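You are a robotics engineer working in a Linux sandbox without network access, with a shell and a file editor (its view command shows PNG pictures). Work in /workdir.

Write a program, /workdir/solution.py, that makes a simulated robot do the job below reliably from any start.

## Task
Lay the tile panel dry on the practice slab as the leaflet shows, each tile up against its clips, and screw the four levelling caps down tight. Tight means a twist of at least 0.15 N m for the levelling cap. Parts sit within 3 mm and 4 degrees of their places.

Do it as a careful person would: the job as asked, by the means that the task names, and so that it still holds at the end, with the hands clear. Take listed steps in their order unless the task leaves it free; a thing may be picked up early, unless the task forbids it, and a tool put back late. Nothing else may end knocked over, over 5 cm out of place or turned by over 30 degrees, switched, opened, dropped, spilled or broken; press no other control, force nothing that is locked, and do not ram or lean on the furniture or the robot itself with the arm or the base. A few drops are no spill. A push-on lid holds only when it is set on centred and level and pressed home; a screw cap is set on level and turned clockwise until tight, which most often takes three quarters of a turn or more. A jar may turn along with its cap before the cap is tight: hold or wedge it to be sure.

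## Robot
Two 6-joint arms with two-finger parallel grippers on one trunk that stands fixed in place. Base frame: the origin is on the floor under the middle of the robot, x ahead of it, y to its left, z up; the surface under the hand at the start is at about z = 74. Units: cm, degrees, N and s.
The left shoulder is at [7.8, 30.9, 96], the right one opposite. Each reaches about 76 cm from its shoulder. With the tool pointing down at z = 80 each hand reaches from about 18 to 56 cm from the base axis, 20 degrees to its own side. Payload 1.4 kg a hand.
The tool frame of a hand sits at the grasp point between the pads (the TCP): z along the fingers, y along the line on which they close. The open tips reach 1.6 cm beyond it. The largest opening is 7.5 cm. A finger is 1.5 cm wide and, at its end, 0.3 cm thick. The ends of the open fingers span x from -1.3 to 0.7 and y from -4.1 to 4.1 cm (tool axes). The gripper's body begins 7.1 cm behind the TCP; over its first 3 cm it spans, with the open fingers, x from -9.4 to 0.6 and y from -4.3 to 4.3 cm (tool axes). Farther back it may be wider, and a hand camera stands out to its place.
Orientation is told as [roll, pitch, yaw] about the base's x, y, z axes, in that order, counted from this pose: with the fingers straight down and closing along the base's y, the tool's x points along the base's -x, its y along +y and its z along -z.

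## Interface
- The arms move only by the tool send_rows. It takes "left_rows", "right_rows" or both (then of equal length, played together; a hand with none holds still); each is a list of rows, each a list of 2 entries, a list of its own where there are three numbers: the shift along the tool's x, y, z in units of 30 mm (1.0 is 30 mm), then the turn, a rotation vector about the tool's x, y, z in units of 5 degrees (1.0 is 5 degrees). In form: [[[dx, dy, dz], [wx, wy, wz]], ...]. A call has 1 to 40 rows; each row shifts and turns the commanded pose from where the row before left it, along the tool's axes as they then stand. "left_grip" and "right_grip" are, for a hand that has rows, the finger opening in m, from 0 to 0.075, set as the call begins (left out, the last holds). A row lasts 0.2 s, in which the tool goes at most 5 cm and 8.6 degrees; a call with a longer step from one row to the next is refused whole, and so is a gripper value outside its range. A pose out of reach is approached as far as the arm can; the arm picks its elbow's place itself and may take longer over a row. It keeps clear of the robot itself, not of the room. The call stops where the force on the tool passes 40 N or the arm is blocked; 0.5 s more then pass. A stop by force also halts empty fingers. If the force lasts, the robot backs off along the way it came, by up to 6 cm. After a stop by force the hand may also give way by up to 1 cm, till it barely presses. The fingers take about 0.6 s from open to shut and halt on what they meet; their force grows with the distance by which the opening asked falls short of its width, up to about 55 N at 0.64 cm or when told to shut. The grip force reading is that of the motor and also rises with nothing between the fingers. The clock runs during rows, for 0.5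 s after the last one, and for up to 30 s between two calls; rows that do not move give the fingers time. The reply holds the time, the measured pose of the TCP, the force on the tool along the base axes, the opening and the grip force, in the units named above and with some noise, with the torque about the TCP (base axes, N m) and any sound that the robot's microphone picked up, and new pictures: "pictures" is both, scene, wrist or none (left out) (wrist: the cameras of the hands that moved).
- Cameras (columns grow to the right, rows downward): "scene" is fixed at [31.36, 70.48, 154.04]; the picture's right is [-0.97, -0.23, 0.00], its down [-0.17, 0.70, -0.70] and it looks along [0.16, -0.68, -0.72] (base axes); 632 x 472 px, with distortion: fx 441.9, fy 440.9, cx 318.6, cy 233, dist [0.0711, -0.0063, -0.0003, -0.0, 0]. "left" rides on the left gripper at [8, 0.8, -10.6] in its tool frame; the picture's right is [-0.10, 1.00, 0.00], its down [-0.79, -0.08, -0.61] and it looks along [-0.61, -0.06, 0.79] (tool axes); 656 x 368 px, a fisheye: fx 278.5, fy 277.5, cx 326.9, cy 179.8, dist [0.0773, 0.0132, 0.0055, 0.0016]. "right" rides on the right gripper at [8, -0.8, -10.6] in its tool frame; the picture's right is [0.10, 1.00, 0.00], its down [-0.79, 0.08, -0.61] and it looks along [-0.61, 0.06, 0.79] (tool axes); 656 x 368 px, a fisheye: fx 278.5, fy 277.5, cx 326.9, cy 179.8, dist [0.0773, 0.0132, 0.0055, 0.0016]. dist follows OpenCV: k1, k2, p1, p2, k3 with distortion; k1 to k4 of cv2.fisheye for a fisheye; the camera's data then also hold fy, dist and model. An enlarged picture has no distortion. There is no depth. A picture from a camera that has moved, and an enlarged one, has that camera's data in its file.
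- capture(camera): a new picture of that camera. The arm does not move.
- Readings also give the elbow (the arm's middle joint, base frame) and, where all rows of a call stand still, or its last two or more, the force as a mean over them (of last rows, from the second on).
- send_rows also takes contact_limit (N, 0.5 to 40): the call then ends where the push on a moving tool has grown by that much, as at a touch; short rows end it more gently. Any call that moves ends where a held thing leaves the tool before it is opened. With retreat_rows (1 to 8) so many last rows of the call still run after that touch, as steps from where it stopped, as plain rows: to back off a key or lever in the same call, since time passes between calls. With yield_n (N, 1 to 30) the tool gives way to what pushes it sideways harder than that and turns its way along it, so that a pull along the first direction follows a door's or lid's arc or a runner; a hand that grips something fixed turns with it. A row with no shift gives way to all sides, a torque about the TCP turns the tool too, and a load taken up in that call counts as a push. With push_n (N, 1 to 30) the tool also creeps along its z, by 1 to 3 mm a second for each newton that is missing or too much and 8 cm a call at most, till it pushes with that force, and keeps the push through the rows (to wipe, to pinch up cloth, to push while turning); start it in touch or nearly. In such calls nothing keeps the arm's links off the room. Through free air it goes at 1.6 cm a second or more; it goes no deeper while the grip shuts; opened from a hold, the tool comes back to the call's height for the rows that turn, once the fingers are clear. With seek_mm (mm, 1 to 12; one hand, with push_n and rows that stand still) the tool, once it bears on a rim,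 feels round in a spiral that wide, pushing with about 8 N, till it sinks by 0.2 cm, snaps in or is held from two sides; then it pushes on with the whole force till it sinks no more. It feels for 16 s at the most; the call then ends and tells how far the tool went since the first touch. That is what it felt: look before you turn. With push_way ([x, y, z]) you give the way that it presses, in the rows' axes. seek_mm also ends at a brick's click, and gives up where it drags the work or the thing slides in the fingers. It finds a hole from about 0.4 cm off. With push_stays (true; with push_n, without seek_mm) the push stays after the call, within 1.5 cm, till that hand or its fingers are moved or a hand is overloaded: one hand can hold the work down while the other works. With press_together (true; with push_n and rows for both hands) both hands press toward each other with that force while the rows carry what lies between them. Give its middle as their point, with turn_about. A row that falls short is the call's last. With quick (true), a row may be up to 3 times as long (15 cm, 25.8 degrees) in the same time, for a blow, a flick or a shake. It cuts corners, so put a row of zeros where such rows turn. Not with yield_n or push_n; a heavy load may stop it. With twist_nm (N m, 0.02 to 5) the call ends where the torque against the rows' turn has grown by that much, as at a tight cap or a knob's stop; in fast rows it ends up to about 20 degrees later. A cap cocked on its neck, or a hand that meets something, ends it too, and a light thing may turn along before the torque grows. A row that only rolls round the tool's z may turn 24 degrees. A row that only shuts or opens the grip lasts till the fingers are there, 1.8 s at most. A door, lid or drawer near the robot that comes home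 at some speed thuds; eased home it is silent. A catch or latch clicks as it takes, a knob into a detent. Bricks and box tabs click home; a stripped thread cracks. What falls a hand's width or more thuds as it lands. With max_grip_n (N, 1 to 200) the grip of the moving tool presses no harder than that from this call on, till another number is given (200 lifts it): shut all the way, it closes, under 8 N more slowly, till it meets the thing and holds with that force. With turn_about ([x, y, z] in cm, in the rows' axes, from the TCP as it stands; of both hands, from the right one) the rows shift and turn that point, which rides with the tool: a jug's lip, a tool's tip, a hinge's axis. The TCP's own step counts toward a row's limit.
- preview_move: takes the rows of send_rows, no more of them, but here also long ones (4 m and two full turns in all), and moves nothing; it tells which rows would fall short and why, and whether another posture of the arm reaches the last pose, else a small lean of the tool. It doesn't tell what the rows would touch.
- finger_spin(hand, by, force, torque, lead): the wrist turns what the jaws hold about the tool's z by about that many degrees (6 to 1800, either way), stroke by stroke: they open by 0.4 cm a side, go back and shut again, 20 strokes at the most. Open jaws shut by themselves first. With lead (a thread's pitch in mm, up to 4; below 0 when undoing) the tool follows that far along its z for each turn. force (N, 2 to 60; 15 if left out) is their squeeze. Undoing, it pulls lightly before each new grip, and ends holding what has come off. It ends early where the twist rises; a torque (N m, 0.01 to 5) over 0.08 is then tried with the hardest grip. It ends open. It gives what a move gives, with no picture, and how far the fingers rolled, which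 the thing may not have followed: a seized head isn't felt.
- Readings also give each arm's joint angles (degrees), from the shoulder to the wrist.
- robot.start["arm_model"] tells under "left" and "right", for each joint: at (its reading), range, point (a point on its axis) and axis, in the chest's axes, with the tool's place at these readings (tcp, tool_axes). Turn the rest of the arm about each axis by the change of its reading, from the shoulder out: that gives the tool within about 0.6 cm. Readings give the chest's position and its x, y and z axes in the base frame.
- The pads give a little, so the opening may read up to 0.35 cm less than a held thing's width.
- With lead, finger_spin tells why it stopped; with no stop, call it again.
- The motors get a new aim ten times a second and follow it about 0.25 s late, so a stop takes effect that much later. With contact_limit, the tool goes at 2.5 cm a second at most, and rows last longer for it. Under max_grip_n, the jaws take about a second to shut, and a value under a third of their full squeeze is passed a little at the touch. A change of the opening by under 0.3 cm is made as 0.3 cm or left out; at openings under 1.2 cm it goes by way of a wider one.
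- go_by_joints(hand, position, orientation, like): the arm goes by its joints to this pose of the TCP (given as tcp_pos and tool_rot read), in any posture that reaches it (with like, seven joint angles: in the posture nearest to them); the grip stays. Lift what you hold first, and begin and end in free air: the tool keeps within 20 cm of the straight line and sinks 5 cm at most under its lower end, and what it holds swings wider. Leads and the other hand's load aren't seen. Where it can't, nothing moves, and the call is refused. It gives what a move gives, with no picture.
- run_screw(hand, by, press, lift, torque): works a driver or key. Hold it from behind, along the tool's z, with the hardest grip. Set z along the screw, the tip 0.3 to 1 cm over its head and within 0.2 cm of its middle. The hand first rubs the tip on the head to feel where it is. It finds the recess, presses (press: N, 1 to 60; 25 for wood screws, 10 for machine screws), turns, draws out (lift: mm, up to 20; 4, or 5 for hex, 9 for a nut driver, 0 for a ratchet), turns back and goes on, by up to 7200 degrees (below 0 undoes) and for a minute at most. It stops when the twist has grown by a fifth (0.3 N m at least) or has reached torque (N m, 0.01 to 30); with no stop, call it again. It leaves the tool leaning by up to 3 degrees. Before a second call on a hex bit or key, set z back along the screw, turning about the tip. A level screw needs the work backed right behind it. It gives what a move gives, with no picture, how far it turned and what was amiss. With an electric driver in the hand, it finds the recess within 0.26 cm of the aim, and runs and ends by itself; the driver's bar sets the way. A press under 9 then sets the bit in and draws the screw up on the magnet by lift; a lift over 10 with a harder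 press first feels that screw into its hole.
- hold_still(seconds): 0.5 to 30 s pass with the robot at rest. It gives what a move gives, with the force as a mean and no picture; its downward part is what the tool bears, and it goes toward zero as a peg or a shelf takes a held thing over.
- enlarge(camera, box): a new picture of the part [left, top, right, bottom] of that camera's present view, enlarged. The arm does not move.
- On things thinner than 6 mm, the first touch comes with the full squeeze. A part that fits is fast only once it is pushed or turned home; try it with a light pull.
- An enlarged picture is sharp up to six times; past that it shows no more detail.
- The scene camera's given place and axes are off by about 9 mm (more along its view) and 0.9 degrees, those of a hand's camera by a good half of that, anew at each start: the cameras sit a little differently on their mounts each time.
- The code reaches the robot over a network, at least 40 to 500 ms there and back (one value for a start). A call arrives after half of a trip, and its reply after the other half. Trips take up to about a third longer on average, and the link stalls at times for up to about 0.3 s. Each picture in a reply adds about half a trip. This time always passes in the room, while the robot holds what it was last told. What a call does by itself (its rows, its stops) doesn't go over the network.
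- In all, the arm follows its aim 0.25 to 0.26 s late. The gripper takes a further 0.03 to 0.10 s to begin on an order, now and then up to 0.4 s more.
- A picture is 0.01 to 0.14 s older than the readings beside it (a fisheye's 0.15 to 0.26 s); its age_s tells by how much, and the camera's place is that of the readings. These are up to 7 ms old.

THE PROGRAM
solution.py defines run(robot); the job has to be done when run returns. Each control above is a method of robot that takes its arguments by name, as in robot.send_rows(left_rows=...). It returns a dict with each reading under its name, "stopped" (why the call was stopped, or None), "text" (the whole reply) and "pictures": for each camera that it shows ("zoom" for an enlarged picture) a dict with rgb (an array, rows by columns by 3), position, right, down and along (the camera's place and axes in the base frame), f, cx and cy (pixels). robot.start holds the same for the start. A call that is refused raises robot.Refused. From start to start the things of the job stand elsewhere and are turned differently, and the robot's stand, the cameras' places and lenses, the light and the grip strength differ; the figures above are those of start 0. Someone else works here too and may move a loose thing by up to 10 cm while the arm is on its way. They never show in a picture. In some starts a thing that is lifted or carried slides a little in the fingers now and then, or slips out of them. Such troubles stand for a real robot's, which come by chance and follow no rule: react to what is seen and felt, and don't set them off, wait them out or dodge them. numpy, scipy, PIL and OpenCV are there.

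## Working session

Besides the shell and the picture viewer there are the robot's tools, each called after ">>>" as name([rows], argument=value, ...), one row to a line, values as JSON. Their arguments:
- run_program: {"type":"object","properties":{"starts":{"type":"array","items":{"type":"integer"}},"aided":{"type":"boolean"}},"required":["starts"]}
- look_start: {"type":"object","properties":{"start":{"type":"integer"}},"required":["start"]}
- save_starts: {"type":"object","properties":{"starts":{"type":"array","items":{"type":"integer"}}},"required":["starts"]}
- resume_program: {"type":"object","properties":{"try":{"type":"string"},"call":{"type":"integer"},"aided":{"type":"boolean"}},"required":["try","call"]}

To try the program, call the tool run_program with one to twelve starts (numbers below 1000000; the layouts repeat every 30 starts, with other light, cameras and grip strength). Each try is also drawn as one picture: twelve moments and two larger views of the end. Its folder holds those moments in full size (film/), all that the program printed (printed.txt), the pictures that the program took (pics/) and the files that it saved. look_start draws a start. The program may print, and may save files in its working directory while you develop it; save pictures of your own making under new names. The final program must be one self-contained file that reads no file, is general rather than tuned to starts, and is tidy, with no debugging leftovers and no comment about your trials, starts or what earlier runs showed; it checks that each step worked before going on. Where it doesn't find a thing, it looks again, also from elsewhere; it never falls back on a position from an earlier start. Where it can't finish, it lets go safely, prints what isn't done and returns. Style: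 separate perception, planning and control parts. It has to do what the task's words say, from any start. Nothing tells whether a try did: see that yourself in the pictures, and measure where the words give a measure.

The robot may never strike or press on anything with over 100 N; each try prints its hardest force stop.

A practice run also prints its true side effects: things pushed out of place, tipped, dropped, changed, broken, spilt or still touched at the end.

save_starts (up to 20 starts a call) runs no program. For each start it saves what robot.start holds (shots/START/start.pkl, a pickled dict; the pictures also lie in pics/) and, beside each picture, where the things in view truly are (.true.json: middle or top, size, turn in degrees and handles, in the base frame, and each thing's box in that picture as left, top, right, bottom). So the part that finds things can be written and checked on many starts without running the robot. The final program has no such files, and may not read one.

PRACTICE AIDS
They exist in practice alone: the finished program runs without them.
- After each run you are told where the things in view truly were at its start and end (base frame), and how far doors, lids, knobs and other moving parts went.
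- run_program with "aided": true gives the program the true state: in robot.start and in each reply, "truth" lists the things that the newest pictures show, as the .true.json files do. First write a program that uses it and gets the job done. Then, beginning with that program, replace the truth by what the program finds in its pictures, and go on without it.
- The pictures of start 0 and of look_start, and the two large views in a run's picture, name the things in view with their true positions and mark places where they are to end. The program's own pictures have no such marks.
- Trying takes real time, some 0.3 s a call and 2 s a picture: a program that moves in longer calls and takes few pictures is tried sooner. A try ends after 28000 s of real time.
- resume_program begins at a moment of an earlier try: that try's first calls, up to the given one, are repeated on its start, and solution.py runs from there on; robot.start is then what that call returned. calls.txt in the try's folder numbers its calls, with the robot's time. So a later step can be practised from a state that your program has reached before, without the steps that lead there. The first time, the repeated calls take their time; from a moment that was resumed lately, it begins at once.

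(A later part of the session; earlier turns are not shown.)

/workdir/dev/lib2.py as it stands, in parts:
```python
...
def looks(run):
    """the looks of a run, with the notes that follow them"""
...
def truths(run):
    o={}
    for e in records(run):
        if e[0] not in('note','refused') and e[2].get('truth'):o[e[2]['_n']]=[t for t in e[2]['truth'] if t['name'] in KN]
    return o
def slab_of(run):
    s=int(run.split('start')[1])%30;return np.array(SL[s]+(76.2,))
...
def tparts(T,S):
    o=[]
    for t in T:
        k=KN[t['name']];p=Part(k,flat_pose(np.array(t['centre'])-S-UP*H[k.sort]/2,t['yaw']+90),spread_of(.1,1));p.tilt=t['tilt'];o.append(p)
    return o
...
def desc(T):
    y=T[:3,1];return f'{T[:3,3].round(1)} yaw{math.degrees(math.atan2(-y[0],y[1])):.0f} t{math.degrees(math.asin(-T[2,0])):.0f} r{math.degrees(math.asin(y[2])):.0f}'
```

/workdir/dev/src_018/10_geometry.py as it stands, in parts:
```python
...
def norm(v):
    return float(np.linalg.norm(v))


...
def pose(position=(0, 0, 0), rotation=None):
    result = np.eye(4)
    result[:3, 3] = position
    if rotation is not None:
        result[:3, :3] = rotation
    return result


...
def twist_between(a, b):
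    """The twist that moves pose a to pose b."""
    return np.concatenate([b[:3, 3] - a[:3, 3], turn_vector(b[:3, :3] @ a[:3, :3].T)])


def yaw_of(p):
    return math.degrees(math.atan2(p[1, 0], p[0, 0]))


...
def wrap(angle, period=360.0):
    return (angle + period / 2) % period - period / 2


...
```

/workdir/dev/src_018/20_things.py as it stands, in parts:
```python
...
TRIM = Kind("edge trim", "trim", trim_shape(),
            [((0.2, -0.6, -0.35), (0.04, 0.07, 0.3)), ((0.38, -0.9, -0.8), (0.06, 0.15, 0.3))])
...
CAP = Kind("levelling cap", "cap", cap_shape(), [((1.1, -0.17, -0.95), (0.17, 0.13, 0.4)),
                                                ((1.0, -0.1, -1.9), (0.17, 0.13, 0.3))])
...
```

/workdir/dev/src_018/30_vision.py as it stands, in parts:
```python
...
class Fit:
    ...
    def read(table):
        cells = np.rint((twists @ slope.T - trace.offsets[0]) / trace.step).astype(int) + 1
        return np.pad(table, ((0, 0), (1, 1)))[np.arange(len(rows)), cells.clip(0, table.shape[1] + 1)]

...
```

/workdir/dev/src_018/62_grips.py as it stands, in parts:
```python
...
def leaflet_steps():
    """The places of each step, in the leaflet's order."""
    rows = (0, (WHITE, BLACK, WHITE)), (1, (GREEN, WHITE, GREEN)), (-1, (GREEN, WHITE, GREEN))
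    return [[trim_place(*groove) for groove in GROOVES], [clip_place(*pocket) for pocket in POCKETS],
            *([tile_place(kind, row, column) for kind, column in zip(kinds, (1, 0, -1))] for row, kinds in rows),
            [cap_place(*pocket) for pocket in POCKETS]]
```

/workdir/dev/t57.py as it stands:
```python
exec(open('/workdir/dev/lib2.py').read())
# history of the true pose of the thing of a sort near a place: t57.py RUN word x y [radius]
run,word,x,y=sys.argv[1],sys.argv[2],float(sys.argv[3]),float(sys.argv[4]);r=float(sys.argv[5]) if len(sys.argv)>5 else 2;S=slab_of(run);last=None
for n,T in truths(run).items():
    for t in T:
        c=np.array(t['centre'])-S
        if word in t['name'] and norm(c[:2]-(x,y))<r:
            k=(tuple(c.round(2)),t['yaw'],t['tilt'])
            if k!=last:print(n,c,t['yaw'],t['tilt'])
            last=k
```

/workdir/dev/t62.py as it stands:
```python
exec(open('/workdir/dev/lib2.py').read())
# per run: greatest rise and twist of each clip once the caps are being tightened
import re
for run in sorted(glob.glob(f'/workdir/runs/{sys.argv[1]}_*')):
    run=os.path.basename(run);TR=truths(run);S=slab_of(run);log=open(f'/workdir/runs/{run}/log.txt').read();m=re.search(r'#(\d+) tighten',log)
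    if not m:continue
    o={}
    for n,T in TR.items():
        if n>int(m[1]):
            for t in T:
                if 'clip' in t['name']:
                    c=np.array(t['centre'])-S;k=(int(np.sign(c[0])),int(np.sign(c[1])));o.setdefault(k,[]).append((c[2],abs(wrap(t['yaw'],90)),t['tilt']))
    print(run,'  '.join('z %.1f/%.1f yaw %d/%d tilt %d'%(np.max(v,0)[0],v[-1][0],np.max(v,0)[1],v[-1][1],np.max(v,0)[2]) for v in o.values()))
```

```bash
cd /workdir/dev; python3 - <<'E'
s=open('lib2.py').read()
s=s.replace("SL={1:","SL={5:(50,-1),13:(50,4),15:(55,4),17:(50,-11),21:(50,9),22:(50,-6),1:")
open('lib2.py','w').write(s)
E
cat > t63.py <<'E'
exec(open('/workdir/dev/lib2.py').read())
# last true state at each place
PL=[p for st in leaflet_steps() for p in st]
for run in sorted(glob.glob(f'/workdir/runs/{sys.argv[1]}_*')):
    run=os.path.basename(run);TR=truths(run);S=slab_of(run);last={}
    for n,T in TR.items():
        for t in T:
            p=tparts([t],S)[0]
            for pl in PL:
                if pl.kind is p.kind and norm(p.pose[:2,3]-pl.pose[:2,3])<1.5:last[pl]=(n,p,t)
    o=[]
    for pl in PL:
        if pl not in last:o.append('MISSING '+pl.name);continue
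        n,p,t=last[pl];e=p.pose[:3,3]-pl.pose[:3,3]
        if pl.outward is not None:e-=pl.outward*.05
        yaw=0 if pl.kind is CAP else wrap(t['yaw']+90-yaw_of(pl.pose),180)
        if pl.kind is TRIM:yaw=wrap(t['yaw']+90,180)
        if norm(e)>.2 or abs(yaw)>2.5 or t['tilt']%180>1:o.append(f'{pl.name[4:]} #{n} e{e.round(2)} yaw{yaw:.0f} tilt{t["tilt"]}')
    print(run,o)
E
python3 t63.py 018; python3 t62.py 018; python3 t57.py 018_start69 trim 0 -16; python3 t57.py 018_start75 trim 0 16
```

```text
018_start60 ['MISSING the cap at x = 3, y = 5', 'MISSING the cap at x = 3, y = -5', 'MISSING the cap at x = -3, y = 5']
018_start61 ['MISSING the cap at x = 3, y = 5', 'MISSING the cap at x = 3, y = -5', 'MISSING the cap at x = -3, y = -5']
018_start65 ['clip at x = 3, y = -5 #914 e[ 0.02 -0.02 -0.1 ] yaw-3 tilt0', 'MISSING the cap at x = 3, y = 5', 'MISSING the cap at x = 3, y = -5']
018_start66 ['clip at x = 3, y = -5 #1227 e[ 0.02 -0.02 -0.1 ] yaw-3 tilt0', 'MISSING the cap at x = 3, y = 5', 'cap at x = 3, y = -5 #964 e[ 0.02 -0.02  1.1 ] yaw0 tilt0', 'MISSING the cap at x = -3, y = -5']
018_start67 ['clip at x = 3, y = -5 #938 e[ 0.02 -0.02 -0.1 ] yaw-3 tilt0', 'MISSING the cap at x = 3, y = 5', 'MISSING the cap at x = 3, y = -5', 'MISSING the cap at x = -3, y = 5']
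018_start69 ['edge trim at y = -16 #1118 e[ 0.   -0.2   0.05] yaw0 tilt109', 'clip at x = 3, y = -5 #1118 e[ 0.02 -0.02 -0.1 ] yaw-3 tilt0', 'MISSING the cap at x = 3, y = 5', 'MISSING the cap at x = -3, y = 5', 'MISSING the cap at x = -3, y = -5']
018_start73 ['clip at x = 3, y = -5 #983 e[ 0.02 -0.02 -0.1 ] yaw-3 tilt0', 'MISSING the cap at x = 3, y = -5', 'MISSING the cap at x = -3, y = 5', 'MISSING the cap at x = -3, y = -5']
018_start75 ['MISSING the cap at x = 3, y = 5', 'MISSING the cap at x = -3, y = 5', 'MISSING the cap at x = -3, y = -5']
018_start77 ['MISSING the cap at x = 3, y = 5', 'MISSING the cap at x = 3, y = -5', 'MISSING the cap at x = -3, y = -5']
018_start81 ['clip at x = 3, y = -5 #924 e[ 0.02  0.08 -0.1 ] yaw-3 tilt0', 'MISSING the cap at x = 3, y = 5', 'MISSING the cap at x = 3, y = -5', 'MISSING the cap at x = -3, y = 5']
018_start82 ['MISSING the cap at x = 3, y = 5', 'MISSING the cap at x = -3, y = 5', 'MISSING the cap at x = -3, y = -5']
018_start89 ['MISSING the cap at x = 3, y = -5', 'MISSING the cap at x = -3, y = 5', 'MISSING the cap at x = -3, y = -5']
018_start60 z 1.3/1.3 yaw 3/2 tilt 1  z 1.3/1.3 yaw 3/2 tilt 1  z 1.3/1.3 yaw 2/2 tilt 1  z 1.4/1.3 yaw 3/2 tilt 1
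018_start61 z 1.3/1.3 yaw 4/1 tilt 1  z 1.3/1.3 yaw 2/2 tilt 1  z 1.3/1.3 yaw 3/1 tilt 1  z 1.3/1.3 yaw 3/2 tilt 1
018_start65 z 1.4/1.3 yaw 3/1 tilt 1  z 1.3/1.3 yaw 3/2 tilt 2  z 1.3/1.3 yaw 3/3 tilt 1  z 1.3/1.3 yaw 2/2 tilt 1
018_start66 z 1.3/1.3 yaw 3/1 tilt 1  z 1.4/1.3 yaw 3/2 tilt 1  z 1.3/1.3 yaw 3/2 tilt 1  z 1.3/1.3 yaw 3/3 tilt 1
018_start67 z 1.3/1.3 yaw 3/2 tilt 1  z 1.3/1.3 yaw 3/3 tilt 1  z 1.3/1.3 yaw 3/2 tilt 1  z 1.4/1.3 yaw 3/1 tilt 1
018_start69 z 1.3/1.3 yaw 3/3 tilt 1  z 1.3/1.3 yaw 3/1 tilt 1  z 1.3/1.3 yaw 3/2 tilt 1  z 1.3/1.3 yaw 3/2 tilt 1
018_start73 z 1.3/1.3 yaw 2/2 tilt 1  z 1.3/1.3 yaw 3/0 tilt 1  z 1.3/1.3 yaw 3/3 tilt 1  z 1.3/1.3 yaw 3/2 tilt 1
018_start75 z 1.3/1.3 yaw 2/1 tilt 1  z 1.3/1.3 yaw 3/2 tilt 1  z 1.3/1.3 yaw 2/1 tilt 1  z 1.3/1.3 yaw 3/2 tilt 1
018_start77 z 1.3/1.3 yaw 3/2 tilt 1  z 1.3/1.3 yaw 3/2 tilt 1  z 1.3/1.3 yaw 2/2 tilt 1  z 1.3/1.3 yaw 3/1 tilt 1
018_start81 z 1.3/1.3 yaw 2/2 tilt 1  z 1.3/1.3 yaw 3/2 tilt 1  z 1.3/1.3 yaw 4/1 tilt 1  z 1.3/1.3 yaw 3/3 tilt 1
018_start82 z 1.3/1.3 yaw 3/2 tilt 1  z 1.3/1.3 yaw 3/2 tilt 1  z 1.3/1.3 yaw 3/2 tilt 1  z 1.3/1.3 yaw 2/2 tilt 1
018_start89 z 1.3/1.3 yaw 3/1 tilt 1  z 1.3/1.3 yaw 2/2 tilt 1  z 1.3/1.3 yaw 2/2 tilt 1  z 1.3/1.3 yaw 3/1 tilt 0
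81 [ -0.2 -16.1   3.3] -90.0 15
84 [ -0.5 -16.    1.2] -90.0 15
85 [ -0.5 -16.    0.7] -90.0 15
86 [  0.1 -15.9   0.6] -90.0 15
87 [  0.1 -15.9   0.4] -90.0 15
88 [  0.1 -15.8   0.4] -90.0 15
89 [  0.1 -15.9   0.4] -90.0 4
93 [  0.1 -15.9   0.3] -90.0 0
285 [  0.  -15.9   0.4] -90.0 68
297 [  0.  -15.9   0.3] -90.0 70
298 [  0.  -15.9   0.3] -90.0 71
301 [  0.  -15.9   0.3] -90.0 70
328 [  0.  -15.9   0.3] -90.0 71
350 [  0.  -15.9   0.4] -90.0 71
351 [  0.  -15.9   0.4] -90.0 72
436 [  0.  -15.9   0.4] -90.0 73
451 [  0.  -15.9   0.4] -90.0 74
485 [  0.  -15.9   0.4] -90.0 73
491 [  0.  -16.    0.4] -90.0 72
492 [  0.  -16.    0.4] -90.0 70
493 [  0.  -15.9   0.4] -90.0 71
499 [  0.  -15.9   0.4] -90.0 72
519 [  0.  -15.9   0.4] -90.0 73
528 [  0.  -15.9   0.4] -90.0 74
529 [  0.  -15.9   0.4] -90.0 75
544 [  0.  -15.9   0.4] -90.0 76
546 [  0.  -15.9   0.4] -90.0 77
547 [  0.  -15.9   0.4] -90.0 78
568 [  0.  -15.9   0.4] -90.0 79
569 [  0.  -15.9   0.4] -90.0 80
573 [  0.  -15.9   0.4] -90.0 81
600 [  0.  -15.9   0.4] -90.0 82
636 [  0.  -15.9   0.4] -90.0 83
640 [  0.  -15.9   0.4] -90.0 84
653 [  0.  -15.9   0.5] -90.0 84
667 [  0.  -15.9   0.5] -90.0 85
690 [  0.  -15.9   0.5] -90.0 87
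709 [  0.  -15.9   0.5] -90.0 89
710 [  0.  -16.    0.5] -90.0 89
732 [  0.  -16.    0.5] -90.0 90
792 [  0.  -16.    0.5] -90.0 89
859 [  0.  -15.9   0.5] -90.0 89
861 [  0.  -16.    0.5] -90.0 89
863 [  0.  -15.9   0.5] -90.0 89
866 [  0.  -16.    0.5] -87.0 90
869 [  0.  -16.    0.5] -86.0 90
870 [  0.  -16.    0.5] -91.0 90
871 [  0.  -16.    0.5] -90.0 90
873 [  0.  -16.    0.5] -95.0 90
874 [  0.  -16.    0.5] -93.0 90
875 [  0.  -16.    0.5] -90.0 90
876 [  0.  -16.    0.5] -93.0 90
877 [  0.  -16.    0.5] -92.0 90
878 [  0.  -16.    0.5] -94.0 90
879 [  0.  -16.    0.5] -90.0 90
880 [  0.  -16.    0.5] -92.0 90
881 [  0.  -16.    0.5] -91.0 90
883 [  0.  -16.    0.5] -90.0 90
893 [  0.  -16.    0.5] -113.0 90
894 [  0.  -16.    0.5] 151.0 90
895 [  0.  -16.    0.5] -107.0 90
896 [  0.  -16.    0.5] -172.0 90
897 [  0.  -16.    0.5] 125.0 90
898 [  0.  -16.    0.5] 108.0 90
900 [  0.  -16.    0.5] -169.0 90
901 [  0.  -16.    0.5] 104.0 90
902 [  0.  -16.    0.5] 108.0 90
903 [  0.  -16.    0.5] 98.0 90
904 [  0.  -16.    0.5] 135.0 90
905 [  0.  -16.    0.5] 103.0 90
907 [  0.  -16.    0.5] 173.0 90
908 [  0.  -16.    0.5] -116.0 90
909 [  0.  -16.    0.5] 105.0 90
910 [  0.  -16.    0.5] 99.0 90
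911 [  0.  -16.    0.5] 98.0 90
913 [  0.  -16.    0.5] 99.0 90
926 [  0.  -16.    0.5] 98.0 90
950 [  0.  -16.    0.5] 97.0 90
951 [  0.  -16.    0.5] 98.0 90
952 [  0.  -16.    0.5] 118.0 90
953 [  0.  -16.    0.5] 109.0 90
954 [  0.  -16.    0.5] 100.0 90
955 [  0.  -16.    0.5] 99.0 90
958 [  0.  -16.    0.5] 98.0 90
968 [  0.  -16.    0.5] 119.0 90
969 [  0.  -16.    0.5] 102.0 90
970 [  0.  -16.    0.5] 98.0 90
982 [  0.  -16.1   0.4] 90.0 101
984 [  0.  -16.1   0.4] 90.0 103
985 [  0.  -16.1   0.4] 90.0 104
986 [  0.  -16.1   0.4] 90.0 106
988 [  0.  -16.1   0.4] 90.0 107
990 [  0.  -16.1   0.4] 90.0 108
993 [  0.  -16.2   0.4] 90.0 109
75 [-0.5 16.   2.5] 89.0 15
76 [-0.4 16.   2.5] 90.0 15
77 [-0.4 16.   2.6] 90.0 15
78 [-0.4 16.   1.7] 90.0 14
79 [-0.3 16.   0.7] 90.0 15
80 [ 0.1 16.   0.7] 90.0 15
81 [ 0.1 16.   0.5] 90.0 15
82 [ 0.1 15.8  0.5] 90.0 14
83 [ 0.1 15.9  0.4] 90.0 3
87 [ 0.1 15.9  0.3] 90.0 0
880 [ 0.1 16.   0.3] 90.0 0
```

```bash
cd /workdir/dev; sed -n 150,200p ../runs/018_start69/log.txt | cut -c1-220; python3 t57.py 018_start69 white 0 -10.4 2 | head -30; cat vw.py t43.py tx.py
```

```text
   slide [ 0.   0.8 -1.2] miss [-0.01  0.1   0.05] [ 0.28  0.01 -0.16]
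   slide [ 0.   0.8 -1.2] miss [-0.1   0.25  0.05] [-0.26  0.19  0.32]
   #272 grip True  [-0.04  0.    0.04 -0.01  0.01  0.01] True
   seen [ 0.07  0.71  0.07 -0.17  0.14  0.25]
   #277 grip True  [ 0.04  0.01 -0.02 -0.18  0.06 -0.08] True
  #277 put True [  0.  -12.4   1.8] yaw90 t46 r0 0.0 [0. 1. 0.]
   hover [-0.31  0.16  0.07  0.6   0.24 -0.04]
   level 2.3 rise 0.39 [-0.44  0.17  0.31  0.6   0.6   0.01]
   level 1.1 rise 0.07 [-0.24  0.08  0.01  0.36  0.68 -0.01]
   level -0.2 rise 0.06 [-0.15  0.03  0.02  0.25  0.34 -0.01]
   slide [ 0.   0.8 -1.2] miss [-0.14 -0.27  0.03] [-0.03  0.24 -0.19]
   slide [ 0.   1.5 -1.2] miss [-0.14 -0.25  0.03] [-0.24  0.11 -0.17]
   slide [ 0.   2.2 -1.2] miss [-0.15 -0.19  0.05] [-0.24  0.08 -0.08]
   slide [ 0.   2.9 -1.2] miss [-0.14 -0.14  0.07] [-0.35  0.03 -0.04]
   slide [ 0.   0.8 -1.2] miss [-0.17  0.35  0.46] [0.33 0.34 0.07]
   #287 grip True  [-0.05 -0.01  0.01  0.12 -0.73  0.17] True
   seen [-0.05  0.7   0.47  1.12  0.36 -0.18]
   #292 grip True SLID [ 0.02  0.01  0.   -0.28 -0.09 -0.11] True
  #292 put True [  0.  -12.4   1.9] yaw90 t45 r-0 0.0 [0. 1. 0.]
   hover [0.22 0.12 0.22 0.67 0.01 0.32]
   level 2.3 rise 0.34 [ 0.08  0.13  0.27  0.67 -0.17 -0.  ]
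   level 1.1 rise 0.14 [-0.06  0.15  0.09  0.49 -0.06  0.06]
   level -0.2 rise 0.08 [-0.05  0.16  0.03  0.47  0.23 -0.16]
   slide [ 0.   0.8 -1.2] miss [-0.05  0.26  0.07] [ 0.42 -0.16 -0.04]
   slide [ 0.   0.8 -1.2] miss [-0.07  0.24  0.05] [-0.57  0.06  0.27]
   #299 grip True  [-0.04 -0.01  0.03  0.27 -0.07  0.05] True
   seen [ 0.05  0.69  0.12 -0.35 -0.13  0.11]
   #304 grip True  [ 0.04  0.   -0.02 -0.09  0.01  0.08] True
  #304 put False [-8.5 -6.6  1.8] yaw90 t45 r-0 2.0 [0. 0. 0.]
   hover [ 0.09 -0.15 -0.07 -0.09  0.01  0.02]
   level 0.9 rise 0.03 [ 0.    0.13  0.02 -0.01 -0.04 -0.02]
   level -0.2 rise 0.03 [-0.14  0.1   0.03  0.04  0.03 -0.06]
-- #310 t 574 real 828 cpu 66
   #314 hover credit 0.80 [-8.68 -4.74  1.01] True
#314 the white tile in the middle row at y = -10: right [-8.7 -4.7  2.2] yaw90 t-1 r0 cost 0.3 lean 1
   at 0 [ 0.   -0.08  0.05 -0.11 -0.19 -0.1 ]
   width 4.91 5.0
   #319 grip True SLID [-0.36  0.01  0.48 -0.22 -1.24  0.35] True
   #322 grip True  [ 0.   -0.   -0.01 -0.02 -0.12  0.  ] True
  #322 put True [ -0.  -10.7   2.2] yaw90 t-2 r-0 0.0 [0. 1. 0.]
   hover [ 0.07 -0.12  0.06  0.13 -0.3  -0.16]
   level 2.3 rise 0.20 [ 0.11 -0.11  0.19 -0.08 -0.22  0.05]
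   level 1.1 rise 0.09 [-0.07 -0.08  0.07 -0.11 -0.18 -0.22]
   level -0.2 rise 0.11 [-0.04 -0.05  0.09 -0.21  0.1  -0.2 ]
   slide [ 0.   0.8 -1.2] miss [-0.06  0.17  0.05] [-0.08  0.03  0.09]
   slide [ 0.   0.8 -1.2] miss [-0.02  0.25  0.07] [-0.46  0.06  0.05]
   #329 grip True  [ 0.03 -0.   -0.01  0.07 -0.33  0.04] True
   seen [-0.01  0.09  0.12 -0.07  0.04 -0.05]
   #335 inspect None [0.9] [-0.03  0.14  0.13 -0.91  0.02  0.02] sd [0.01 0.03 0.08 0.45 0.61 0.12] True True
-- #335 t 611 real 896 cpu 69
   #338 hover credit 0.91 [-10.9   30.72  -0.56] True
263 [  0.  -10.9   4.5] 89.0 7
264 [  0.  -10.8   4.3] 90.0 7
266 [  0.1 -10.6   3.6] 90.0 7
267 [  0.1 -10.5   2.3] 90.0 7
268 [  0.  -10.5   1.1] 90.0 7
269 [  0.  -10.2   1.1] 90.0 7
270 [  0.1 -10.3   0.6] 90.0 1
271 [  0.1 -10.2   0.6] 90.0 1
274 [  0.  -10.2   4. ] 90.0 1
275 [ -0.2 -10.6   4.8] 90.0 6
276 [ -0.3 -10.7   4.7] 90.0 6
278 [ -0.4 -10.7   3.7] 90.0 6
279 [ -0.2 -10.8   2.1] 90.0 6
280 [ -0.1 -10.8   1. ] 90.0 6
281 [ -0.1 -10.8   1.1] 90.0 7
285 [ -0.1 -10.2   1. ] 90.0 1
288 [  0.  -10.2   1. ] 90.0 1
289 [ -0.2 -10.2   4.3] 90.0 1
290 [  0.3 -10.7   5. ] 90.0 6
291 [  0.3 -10.7   4.9] 90.0 6
293 [  0.1 -10.7   3.6] 90.0 6
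294 [  0.  -10.7   2.2] 90.0 7
295 [  0.  -10.6   1.1] 90.0 7
296 [  0.  -10.2   1.1] 90.0 7
297 [  0.  -10.2   0.6] 90.0 1
299 [  0.1 -10.2   0.6] 90.0 1
301 [ -0.1 -10.2   4. ] 90.0 1
320 [  0.  -10.7   4.7] 90.0 7
321 [  0.1 -10.7   4.7] 90.0 7
323 [  0.1 -10.7   3.5] 90.0 7
exec(open('/workdir/dev/lib.py').read())
KINDS={k.name:k for k in STOCK}
def looks(run):
    """the looks of a run, with the notes that follow them"""
    R=records(run);o=[];pics=[]
    for e in R:
        if e[0]=='note':
            n=e[1]
            if n.get('tag')=='look':o.append(dict(n,n=e[2],pics=pics[-n['nv']:],notes=[]))
            elif o and e[2]==o[-1]['n']:o[-1]['notes'].append(n)
        elif e[0] not in('refused','start'):pics+=list(e[2]['pictures'].values())
    return o
def mklook(d):
    l=Look([View(dict(p,rgb=cv2.imread(p['file'])[...,::-1].copy()),d['grey']) for p in d['pics']],d['eye'],d['tool'],d['w'],d['ok'])
    l.parts=[Part(KINDS[k],p,spread_of(.1,1),1,pl) for k,p,pl in d['parts']];return l
def show(run,ns,out,view=-1,cols=3,sc=.6,dots=True):
    L=looks(run);ims=[]
    for n in ns:
        d=min(L,key=lambda d:abs(d['n']-n));l=mklook(d);v=l.views[view];im=img(v)
        for t in d['notes']:
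            if 'pose' in t and dots:drawres(im,KINDS[t['kind']],t['pose'],l,v,[p for p in l.parts if norm(p.pose[:3,3]-t['pose'][:3,3])>1.5])
        im=im[::-1,::-1].copy();cv2.putText(im,str(d['n']),(5,25),0,.9,(255,255,0),2);ims.append(im)
    mont(ims,cols,out,sc)
if __name__=='__main__':show(sys.argv[1],list(map(int,sys.argv[3:])),'a.png',-1 if 'z' in sys.argv[2] else 0,3 if 'z' in sys.argv[2] else 2,.66 if 'z' in sys.argv[2] else 1,'n' not in sys.argv[2])
exec(open('/workdir/dev/lib2.py').read())
ims=[]
for run,n in [a.split(':') for a in sys.argv[1:]]:
    d=min(looks('016_start'+run if '_' not in run else run),key=lambda d:abs(d['n']-int(n)));l=mklook(d)
    im=img(l.views[0])[::-1,::-1].copy();cv2.putText(im,f"{run}:{d['n']}",(5,25),0,.9,(255,255,0),2);ims.append(im)
mont(ims,2,'a.png',1)
exec(open('/workdir/dev/lib.py').read())
run,a,b=sys.argv[1],int(sys.argv[2]),int(sys.argv[3])
for e in records(run):
    if e[0]=='refused':
        if a<=n<=b:print('REFUSED',e[1] if 'position' in e[1] else '',e[2][:200])
    elif e[0]!='note':
        n=e[2]['_n']
        if a<=n<=b:
            k=dict(e[1]);h=k.pop('hand',None) or k.pop('camera',None) or ('left' if 'left_rows' in k else 'right');rows=k.pop(h+'_rows',[]);k.pop('like',0);k.pop('position',0);k.pop('orientation',0);r=e[2]
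            print(n,e[0][:4],h,len(rows),{x:round(y,3) if isinstance(y,float) else y for x,y in k.items()},'t',r.get('time'),'q',np.delete(r.get(h+'_joint angles',[0]*7),2),'F',r.get(h+'_contact_force'),'M',r.get(h+'_moment'),'w',r.get(h+'_grip_width'),(r['text'].split('\n')[0][:260] if r['stopped'] or 'reach' in r['text'] else ''))
```

```bash
cd /workdir/dev; sed -n 135,152p ../runs/018_start69/log.txt | cut -c1-200; cat > t64.py <<'E'
exec(open('/workdir/dev/lib2.py').read())
run=sys.argv[1]
for d in looks(run):
    if int(sys.argv[2])<=d['n']<=int(sys.argv[3]):print(d['n'],d['hand'],d['ok'],np.array(d['fit']) if d['fit'] else None,'corr',twist_between(d['pred'],d['tool']),desc(d['tool']))
E
python3 t64.py 018_start69 240 335; python3 t43.py 018_start69:264 018_start69:272 018_start69:277 018_start69:287; cat src/30_vision.py
```

```text
   #247 grip True  [ 0.1  -0.01 -0.05  0.06 -0.34  0.02] True
   seen [ 0.   -0.14  0.04  0.74  0.06 -0.13]
   #253 inspect None [1.] [-0.01 -0.07  0.02  0.37  0.05 -0.08] sd [0.01 0.05 0.07 0.28 0.45 0.14] True True
-- #253 t 475 real 659 cpu 62
   #257 hover credit 0.91 [ 1.94 23.18 -0.47] True
#257 the white tile in the middle row at y = -10: right [-0.1 23.2  0.7] yaw-0 t46 r0 cost 1.6 lean 0
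   at 0 [0.02 0.   0.13 0.05 0.15 0.13]
   width 4.89 5.0
   #262 grip True  [-0.01  0.01  0.02  0.12 -0.04 -0.12] True
   #265 grip False  [-0. -0.  0. -0.  0. -0.] True
  #265 put True [  0.  -12.4   1.8] yaw90 t46 r0 0.0 [0. 1. 0.]
   hover [-0.06 -0.21 -0.39  0.12  0.08 -0.22]
   level 2.3 rise 0.22 [ 0.09  0.07  0.2   0.12  0.11 -0.28]
   level 1.1 rise 0.21 [ 0.08  0.13  0.19  0.12  0.28 -0.12]
   level -0.2 rise 0.08 [-0.06  0.11  0.05  0.13  0.36  0.01]
   slide [ 0.   0.8 -1.2] miss [-0.01  0.1   0.05] [ 0.28  0.01 -0.16]
   slide [ 0.   0.8 -1.2] miss [-0.1   0.25  0.05] [-0.26  0.19  0.32]
   #272 grip True  [-0.04  0.    0.04 -0.01  0.01  0.01] True
240 right True [1.   0.15] corr [-0.02 -0.   -0.02 -0.03 -0.01  0.02] [ 0.1 10.2  6. ] yaw89 t27 r-1
247 right True [0.96 0.2 ] corr [-0.09  0.14 -0.    0.04 -0.04  0.17] [0.  9.9 1.8] yaw90 t21 r-0
253 right True [0.97 0.15] corr [-0.   -0.03  0.01 -0.02  0.03 -0.03] [-0.   9.7  6.9] yaw89 t21 r0
257 right True [1.  0.2] corr [ 0.03  0.03  0.03  0.08 -0.07 -0.04] [ 0.1 22.7  5.6] yaw-0 t46 r1
262 right True [0.93 0.2 ] corr [-0.05  0.05 -0.04 -0.06  0.01  0.06] [-0.2 23.3  3.5] yaw-0 t46 r-0
265 right True [0.83 0.32] corr [ 0.04 -0.08 -0.03 -0.07 -0.04 -0.07] [ -0.  -12.7   5.8] yaw90 t39 r0
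272 right True [0.73 0.45] corr [ 0.14  0.39  0.01  0.03 -0.07 -0.06] [  0.1 -11.7   1.9] yaw90 t45 r0
277 right True [0.83 0.34] corr [-0.02  0.01 -0.02 -0.07  0.03 -0.01] [ -0.3 -12.4   6.3] yaw90 t40 r0
287 right True [0.75 0.46] corr [ 0.08  0.32  0.02  0.04  0.03 -0.1 ] [ -0.  -11.8   2.3] yaw90 t46 r0
292 right True [0.86 0.32] corr [-0.02 -0.   -0.03 -0.03  0.05 -0.  ] [  0.2 -12.4   6.4] yaw90 t39 r-0
299 right True [0.8  0.44] corr [ 0.08  0.39  0.02  0.08 -0.05  0.02] [  0.1 -11.8   2. ] yaw90 t44 r-0
304 right True [0.98 0.19] corr [ 0.06 -0.05 -0.05 -0.06 -0.01 -0.07] [-8.4 -6.7  3.7] yaw90 t45 r-0
314 right True [1.   0.28] corr [ 0.06  0.   -0.02  0.05 -0.05  0.03] [-8.4 -4.6  6.8] yaw90 t0 r0
319 right True [1.  0.2] corr [ 0.07  0.01 -0.    0.05 -0.07 -0.02] [-8.8 -4.8  5.1] yaw90 t-1 r-0
322 right True [1.   0.23] corr [-0.02 -0.09 -0.01 -0.02  0.06 -0.06] [  0.1 -10.9   6.4] yaw90 t-8 r-0
329 right True [1.   0.23] corr [ 0.02 -0.12 -0.   -0.04  0.01 -0.1 ] [ -0.  -10.6   2.3] yaw90 t-2 r-0
335 right True [0.97 0.22] corr [ 0.05 -0.07 -0.    0.   -0.05 -0.02] [  0.  -10.6   7.3] yaw90 t-2 r-0


# =============================================================================
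# Perception: pictures, and fitting the edges of a known shape to them
# =============================================================================

GLARE_WEIGHT = 0.5


def colour_space(colours):
    red, green, blue = np.moveaxis(np.maximum(colours, 0) + 0.04, -1, 0)
    return np.stack([np.log(red / green), np.log(blue / green), np.log((red + green + blue) / 3)], -1)


def likeness(blobs, colours):
    """From 0 to 1, how near the colours are to any of some blobs."""
    features = colour_space(colours)
    apart = np.min([(((features - np.float32(middle)) / np.float32(widths)) ** 2).sum(axis=-1)
                    for middle, widths in blobs], axis=0)
    return 1 / (1 + (apart / 6) ** 2)


class View:
    """One picture with its lens; its colours are given against the slab's grey."""

    def __init__(self, picture, grey):
        self.image = cv2.GaussianBlur(np.float32(picture["rgb"] / grey), (0, 0), 0.6)
        self.size = np.array(self.image.shape[1::-1])
        self.focal = np.array([picture["f"], picture.get("fy", picture["f"])])
        self.centre = np.array([picture["cx"], picture["cy"]])
        self.bend = np.asarray(picture["dist"], float) if picture.get("model") == "fisheye" else None

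    def project(self, points):
        """Pixels of points given in the camera's frame."""
        if self.bend is None:
            return points[..., :2] / np.maximum(points[..., 2:], 1e-3) * self.focal + self.centre
        aside = np.hypot(points[..., 0], points[..., 1])
        angle = np.arctan2(aside, points[..., 2])
        bent = angle * np.polyval([*self.bend[::-1], 1.0], angle * angle)
        return points[..., :2] * (bent / np.maximum(aside, 1e-9))[..., None] * self.focal + self.centre

    def rays(self, pixels):
        """Directions, in the camera's frame, in which the pixels look."""
        flat = (np.asarray(pixels, float) - self.centre) / self.focal
        if self.bend is None:
            return unit(np.concatenate([flat, np.ones_like(flat[..., :1])], -1))
        bent = angle = np.linalg.norm(flat, axis=-1, keepdims=True)
        for _ in range(8):
            angle = (angle + bent / np.polyval([*self.bend[::-1], 1.0], angle * angle)) / 2
        return np.concatenate([unit(flat) * np.sin(angle), np.cos(angle)], -1)

    def shows(self, points, border=4):
        pixels = self.project(points)
        inside = ((pixels > border) & (pixels < self.size - 1 - border)).all(axis=-1)
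        return inside & (unit(points)[..., 2] > 0.42)

    def colours(self, pixels):
        """Colours at a grid of pixels."""
        return cv2.remap(self.image, np.float32(pixels), None, cv2.INTER_LINEAR,
                         borderMode=cv2.BORDER_REPLICATE)


@dataclass
class Look:
    """The pictures taken from one place: a wide one first, then enlarged ones."""
    views: list
    eye: np.ndarray
    tool: np.ndarray
    opening: float
    anchored: bool = False

    def in_camera(self, points):
        return apply(inverse(self.eye), points)

    def behind_hand(self, points, margin):
        to_tool = inverse(self.tool)
        hand = hand_shape(round(self.opening, 1))
        return hand.hides(apply(to_tool, self.eye[:3, 3]), apply(to_tool, points), margin)

    def hidden(self, points, others):
        """Which points lie behind the hand or the other parts, or too close to them to tell."""
        result = self.behind_hand(points, 0.12)
        eye = self.eye[:3, 3]
        sight = unit(points - eye)
        for part in others:
            shape, to_part = part.kind.shape, inverse(part.pose)
            centre = apply(part.pose, shape.centre) - eye
            near = centre @ centre - (sight @ centre) ** 2 < (shape.radius + 0.3) ** 2
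            if near.any():
                result[near] |= shape.hides(apply(to_part, eye), apply(to_part, points[near]), 0.1)
        return result

    def sees(self, points):
        return self.views[0].shows(self.in_camera(points)) & ~self.behind_hand(points, 0.2)


def visible_edges(shape, placed, look, others):
    """The edge points of a shape that the camera should see, and which of them are its outline.

    Also gives the share of the outline that nothing else hides."""
    eye = apply(inverse(placed), look.eye[:3, 3])
    sight = unit(eye - shape.points)
    one, other = (sight * shape.one).sum(axis=1), (sight * shape.other).sum(axis=1)
    outline = ((one > 0) != (other > 0)) & ~shape.marked | (shape.owner < 0)
    crease = (np.minimum(one, other) > 0.15) & (((shape.one * shape.other).sum(axis=1) < 0.6) | shape.marked)
    index = np.flatnonzero(outline | crease)
    for i, solid in enumerate(shape.solids if len(shape.solids) > 1 else ()):
        foreign = shape.owner[index] != i
        index = index[~(foreign & solid.crossed(eye, shape.points[index], 0.01))]
        beyond = shape.points[index] - 2 * shape.radius * sight[index]
        outline[index] &= ~((shape.owner[index] != i) & solid.crossed(eye, beyond))
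    whole = max(1, outline[index].sum())
    if others is not None:
        index = index[~look.hidden(apply(placed, shape.points[index]), others)]
    return index, outline[index], whole


class Trace:
    """The edge points of a placed shape in one view, and what the picture holds across them.

    slope tells how many pixels each point moves outward for a twist of the shape; strength tells,
    for each point and each of the offsets, how much it looks like the shape's edge there.
    Points that a sharper view shows are left out. Where a part is sunk in the slab, its outline is the slab's rim.
    """

    def __init__(self, kind, placed, look, view, visible, reach, sharper=()):
        shape, (index, outline, _) = kind.shape, visible
        points = apply(placed, shape.points[index])
        shown = view.shows(look.in_camera(points))
        for other in sharper:
            shown &= ~other.shows(look.in_camera(points))
        self.index, self.outline, points = index[shown], outline[shown], points[shown]
        self.count = len(self.index)
        if self.count == 0:
            return
        sunk = (points[:, 2] < 0) & over_slab(points) & (kind in (TRIM, CLIP))
        points[sunk, 2] = 0.0
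        seen = look.in_camera(points)
        self.pixels = view.project(seen)
        flow = np.stack([view.project(seen + 1e-3 * axis) - self.pixels for axis in look.eye[:3, :3]], -1) / 1e-3
        along = unit(np.einsum("nij,nj->ni", flow, shape.along[self.index] @ placed[:3, :3].T))
        across = np.stack([-along[:, 1], along[:, 0]], 1)
        gain = np.einsum("ni,nij->nj", across, flow)
        outward = (shape.one + shape.other)[self.index] @ placed[:3, :3].T
        sign = np.where((gain * outward).sum(axis=1) < 0, -1.0, 1.0)[:, None]
        self.across, self.gain = across * sign, gain * sign
        free = self.gain - np.outer(self.gain[:, 2] * sunk, UP)
        self.slope = np.concatenate([free, np.radians(np.cross(points - placed[:3, 3], free))], 1)
        self.step = 0.5 if reach <= 4 else 1.0
        self._read(kind, view, along, reach)

    def _read(self, kind, view, along, reach):
        near, far = round(1 / self.step), round(2 / self.step)
        count = math.ceil(reach / self.step) + far
        offsets = np.arange(-count, count + 1) * self.step
        line = self.pixels[:, None] + self.across[:, None] * offsets[:, None]
        profile = sum(view.colours(line + k * along[:, None]) for k in (-1, 0, 1)) / 3
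        self.offsets = offsets[far:-far]
        inner, outer = profile[:, far - near:-far - near], profile[:, far + near:near - far]
        self.contrast = np.linalg.norm(inner - outer, axis=-1)
        relative = self.contrast / (np.linalg.norm(inner + outer, axis=-1) / 2 + 0.25)
        alike = likeness(kind.colours, profile)
        inside, outside = alike[:, :-2 * far], alike[:, 2 * far:]
        if kind.sort == "slab":
            plausible = inside * ((inner - outer).sum(axis=-1) > 0)
        else:
            inside = np.maximum(inside, GLARE_WEIGHT * likeness(kind.glare, profile[:, :-2 * far]))
            plausible = np.where(self.outline[:, None], (0.15 + 0.85 * inside) * (1 - 0.7 * outside),
                                 0.5 * np.minimum(inside, outside))
        self.strength = plausible * relative ** 2 / (relative ** 2 + 0.07 ** 2)

    def matches(self, expected, tolerance):
        """For each point the offset and the strength of the best edge near where it is expected."""
        before, at, after = self.contrast[:, :-2], self.contrast[:, 1:-1], self.contrast[:, 2:]
        strength = self.strength[:, 1:-1] * (at >= before) * (at > after)
        nearness = np.exp(-0.5 * ((self.offsets[1:-1] - expected[:, None]) / tolerance) ** 2)
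        best = np.arange(self.count), np.argmax(strength * nearness * np.sqrt(at), axis=1)
        bend = np.minimum(before[best] - 2 * at[best] + after[best], -1e-6)
        between = np.clip(0.5 * (before[best] - after[best]) / bend, -0.5, 0.5)
        return self.offsets[1:-1][best[1]] + between * self.step, strength[best]


@dataclass
class Fit:
    """agreement: the share of the visible outline that the picture bears out;
    seen: the share of the whole outline that is visible."""
    pose: np.ndarray
    spread: np.ndarray
    agreement: float
    seen: float

    def holds(self, agreement=0.6, seen=0.25):
        return self.agreement >= agreement and self.seen >= seen


def search_twist(trace, spread, offset, information, doubt):
    """The twist that brings most edge points onto edges.

    Twists are drawn from the spread; the best of them are pulled in on ever sharper edges."""
    rows = np.arange(0, trace.count, 1 + trace.count // 160)
    slope = trace.slope[rows]
    twists = np.random.default_rng(0).standard_normal((1200, 6)) @ np.linalg.cholesky(spread).T
    twists[0] = 0

    def read(table):
        cells = np.rint((twists @ slope.T - trace.offsets[0]) / trace.step).astype(int) + 1
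        return np.pad(table, ((0, 0), (1, 1)))[np.arange(len(rows)), cells.clip(0, table.shape[1] + 1)]

    def ranked(support):
        penalty = 0.003 * (((twists + offset) @ information) * (twists + offset)).sum(axis=1)
        return twists[np.argsort(penalty - read(support).mean(axis=1))]

    for blur, kept in zip(np.geomspace(max(doubt / 3, 1.2), 0.8, 4), (40, 24, 12, 6)):
        apart = trace.offsets[:, None] - trace.offsets
        bell = np.exp(-0.5 * (apart / blur) ** 2) * trace.step
        mass = trace.strength[rows] @ bell
        pull = trace.strength[rows] @ (bell * apart) / (mass + 1e-3)
        support = np.tanh(mass / 2)
        twists = ranked(support)[:kept]
        for _ in range(3):
            weighted = slope.T * read(support)[:, None] / (4 * blur ** 2)
            push = np.einsum("kin,kn->ki", weighted, read(pull)) * 1.4 - (twists + offset) @ information
            twists = twists + np.linalg.solve(weighted @ slope + information, push[..., None])[..., 0]
    return ranked(support)[0]


def refine_twist(kind, traces, offset, information, tolerance):
    """The twist that fits the nearest edges best, with its spread and the share of edges that bear it out.

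    Blur and rounded edges make an outline look a little wider or narrower; that is fitted too."""
    outline = np.concatenate([trace.outline for trace in traces])
    pixels_per_cm = np.concatenate([np.linalg.norm(trace.gain, axis=1) for trace in traces])
    slope = np.c_[np.concatenate([trace.slope for trace in traces]), outline * np.hypot(0.3, 0.012 * pixels_per_cm)]
    noise = np.hypot(0.35, 0.015 * pixels_per_cm)
    found = [trace.matches(np.zeros(trace.count), tolerance * 1.5) for trace in traces]
    offsets, strength = (np.concatenate(column) for column in zip(*found))
    prior, usual = linalg.block_diag(information, 1.0), np.r_[-offset, kind.growth / 0.33]
    twist = np.r_[np.zeros(6), usual[6]]
    for _ in range(5):
        misfit = (offsets - slope @ twist) / (noise * tolerance)
        weights = strength / (1 + misfit ** 2) ** 2 / noise ** 2 / 3
        total = prior + slope.T @ (slope * weights[:, None])
        twist = np.linalg.solve(total, slope.T @ (weights * offsets) + prior @ usual)
    support = (np.abs(offsets - slope @ twist) < 2.2 * noise) & (strength > 0.12)
    weights = np.where(outline, 1.0, min(0.3, 0.2 * outline.sum() / max(1, (~outline).sum())))
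    return twist[:6], np.linalg.inv(total)[:6, :6], float(support @ weights / max(weights.sum(), 1))


def fit_shape(kind, guess, spread, look, others=(), scope=1.0):
    """Fits a kind's shape to the pictures, from a guess at its pose with that spread.

    others are the parts that may hide it; with None, not even the hand can.
    scope is the share of the spread that is searched for the best edges."""
    information, placed = np.linalg.inv(spread), guess

    def traces(views, reach):
        visible = visible_edges(kind.shape, placed, look, others)
        found = [Trace(kind, placed, look, view, visible, reach, views[i + 1:]) for i, view in enumerate(views)]
        return [trace for trace in found if trace.count], visible[2]

    def searched(view, doubted):
        for trace in traces([view], 1)[0]:
            doubt = np.sqrt(np.einsum("ni,ij,nj->n", trace.slope, doubted, trace.slope).mean())
            if doubt > 0.8 and trace.count >= 8:
                trace = traces([view], min(3 * doubt + 2, 40))[0][0]
                return moved(placed, search_twist(trace, doubted, twist_between(guess, placed), information, doubt))
        return placed

    for scale in (scope, 0.35 * scope):
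        placed = searched(look.views[0], spread * scale ** 2)
    for views in [look.views[:1]] + [look.views] * (len(look.views) > 1):
        for tolerance in (3.0, 1.8, 1.5):
            found, whole = traces(views, min(4, 2 * tolerance))
            if sum(trace.count for trace in found) < 8:
                return Fit(guess, spread, 0.0, 0.0)
            twist, narrowed, agreement = refine_twist(kind, found, twist_between(guess, placed), information, tolerance)
            placed = moved(placed, twist)
        if len(views) < len(look.views):
            placed = searched(look.views[-1], np.linalg.inv(information + np.linalg.inv(narrowed) / 6))
    return Fit(placed, narrowed, agreement, sum(trace.outline.sum() for trace in found) / whole)
```

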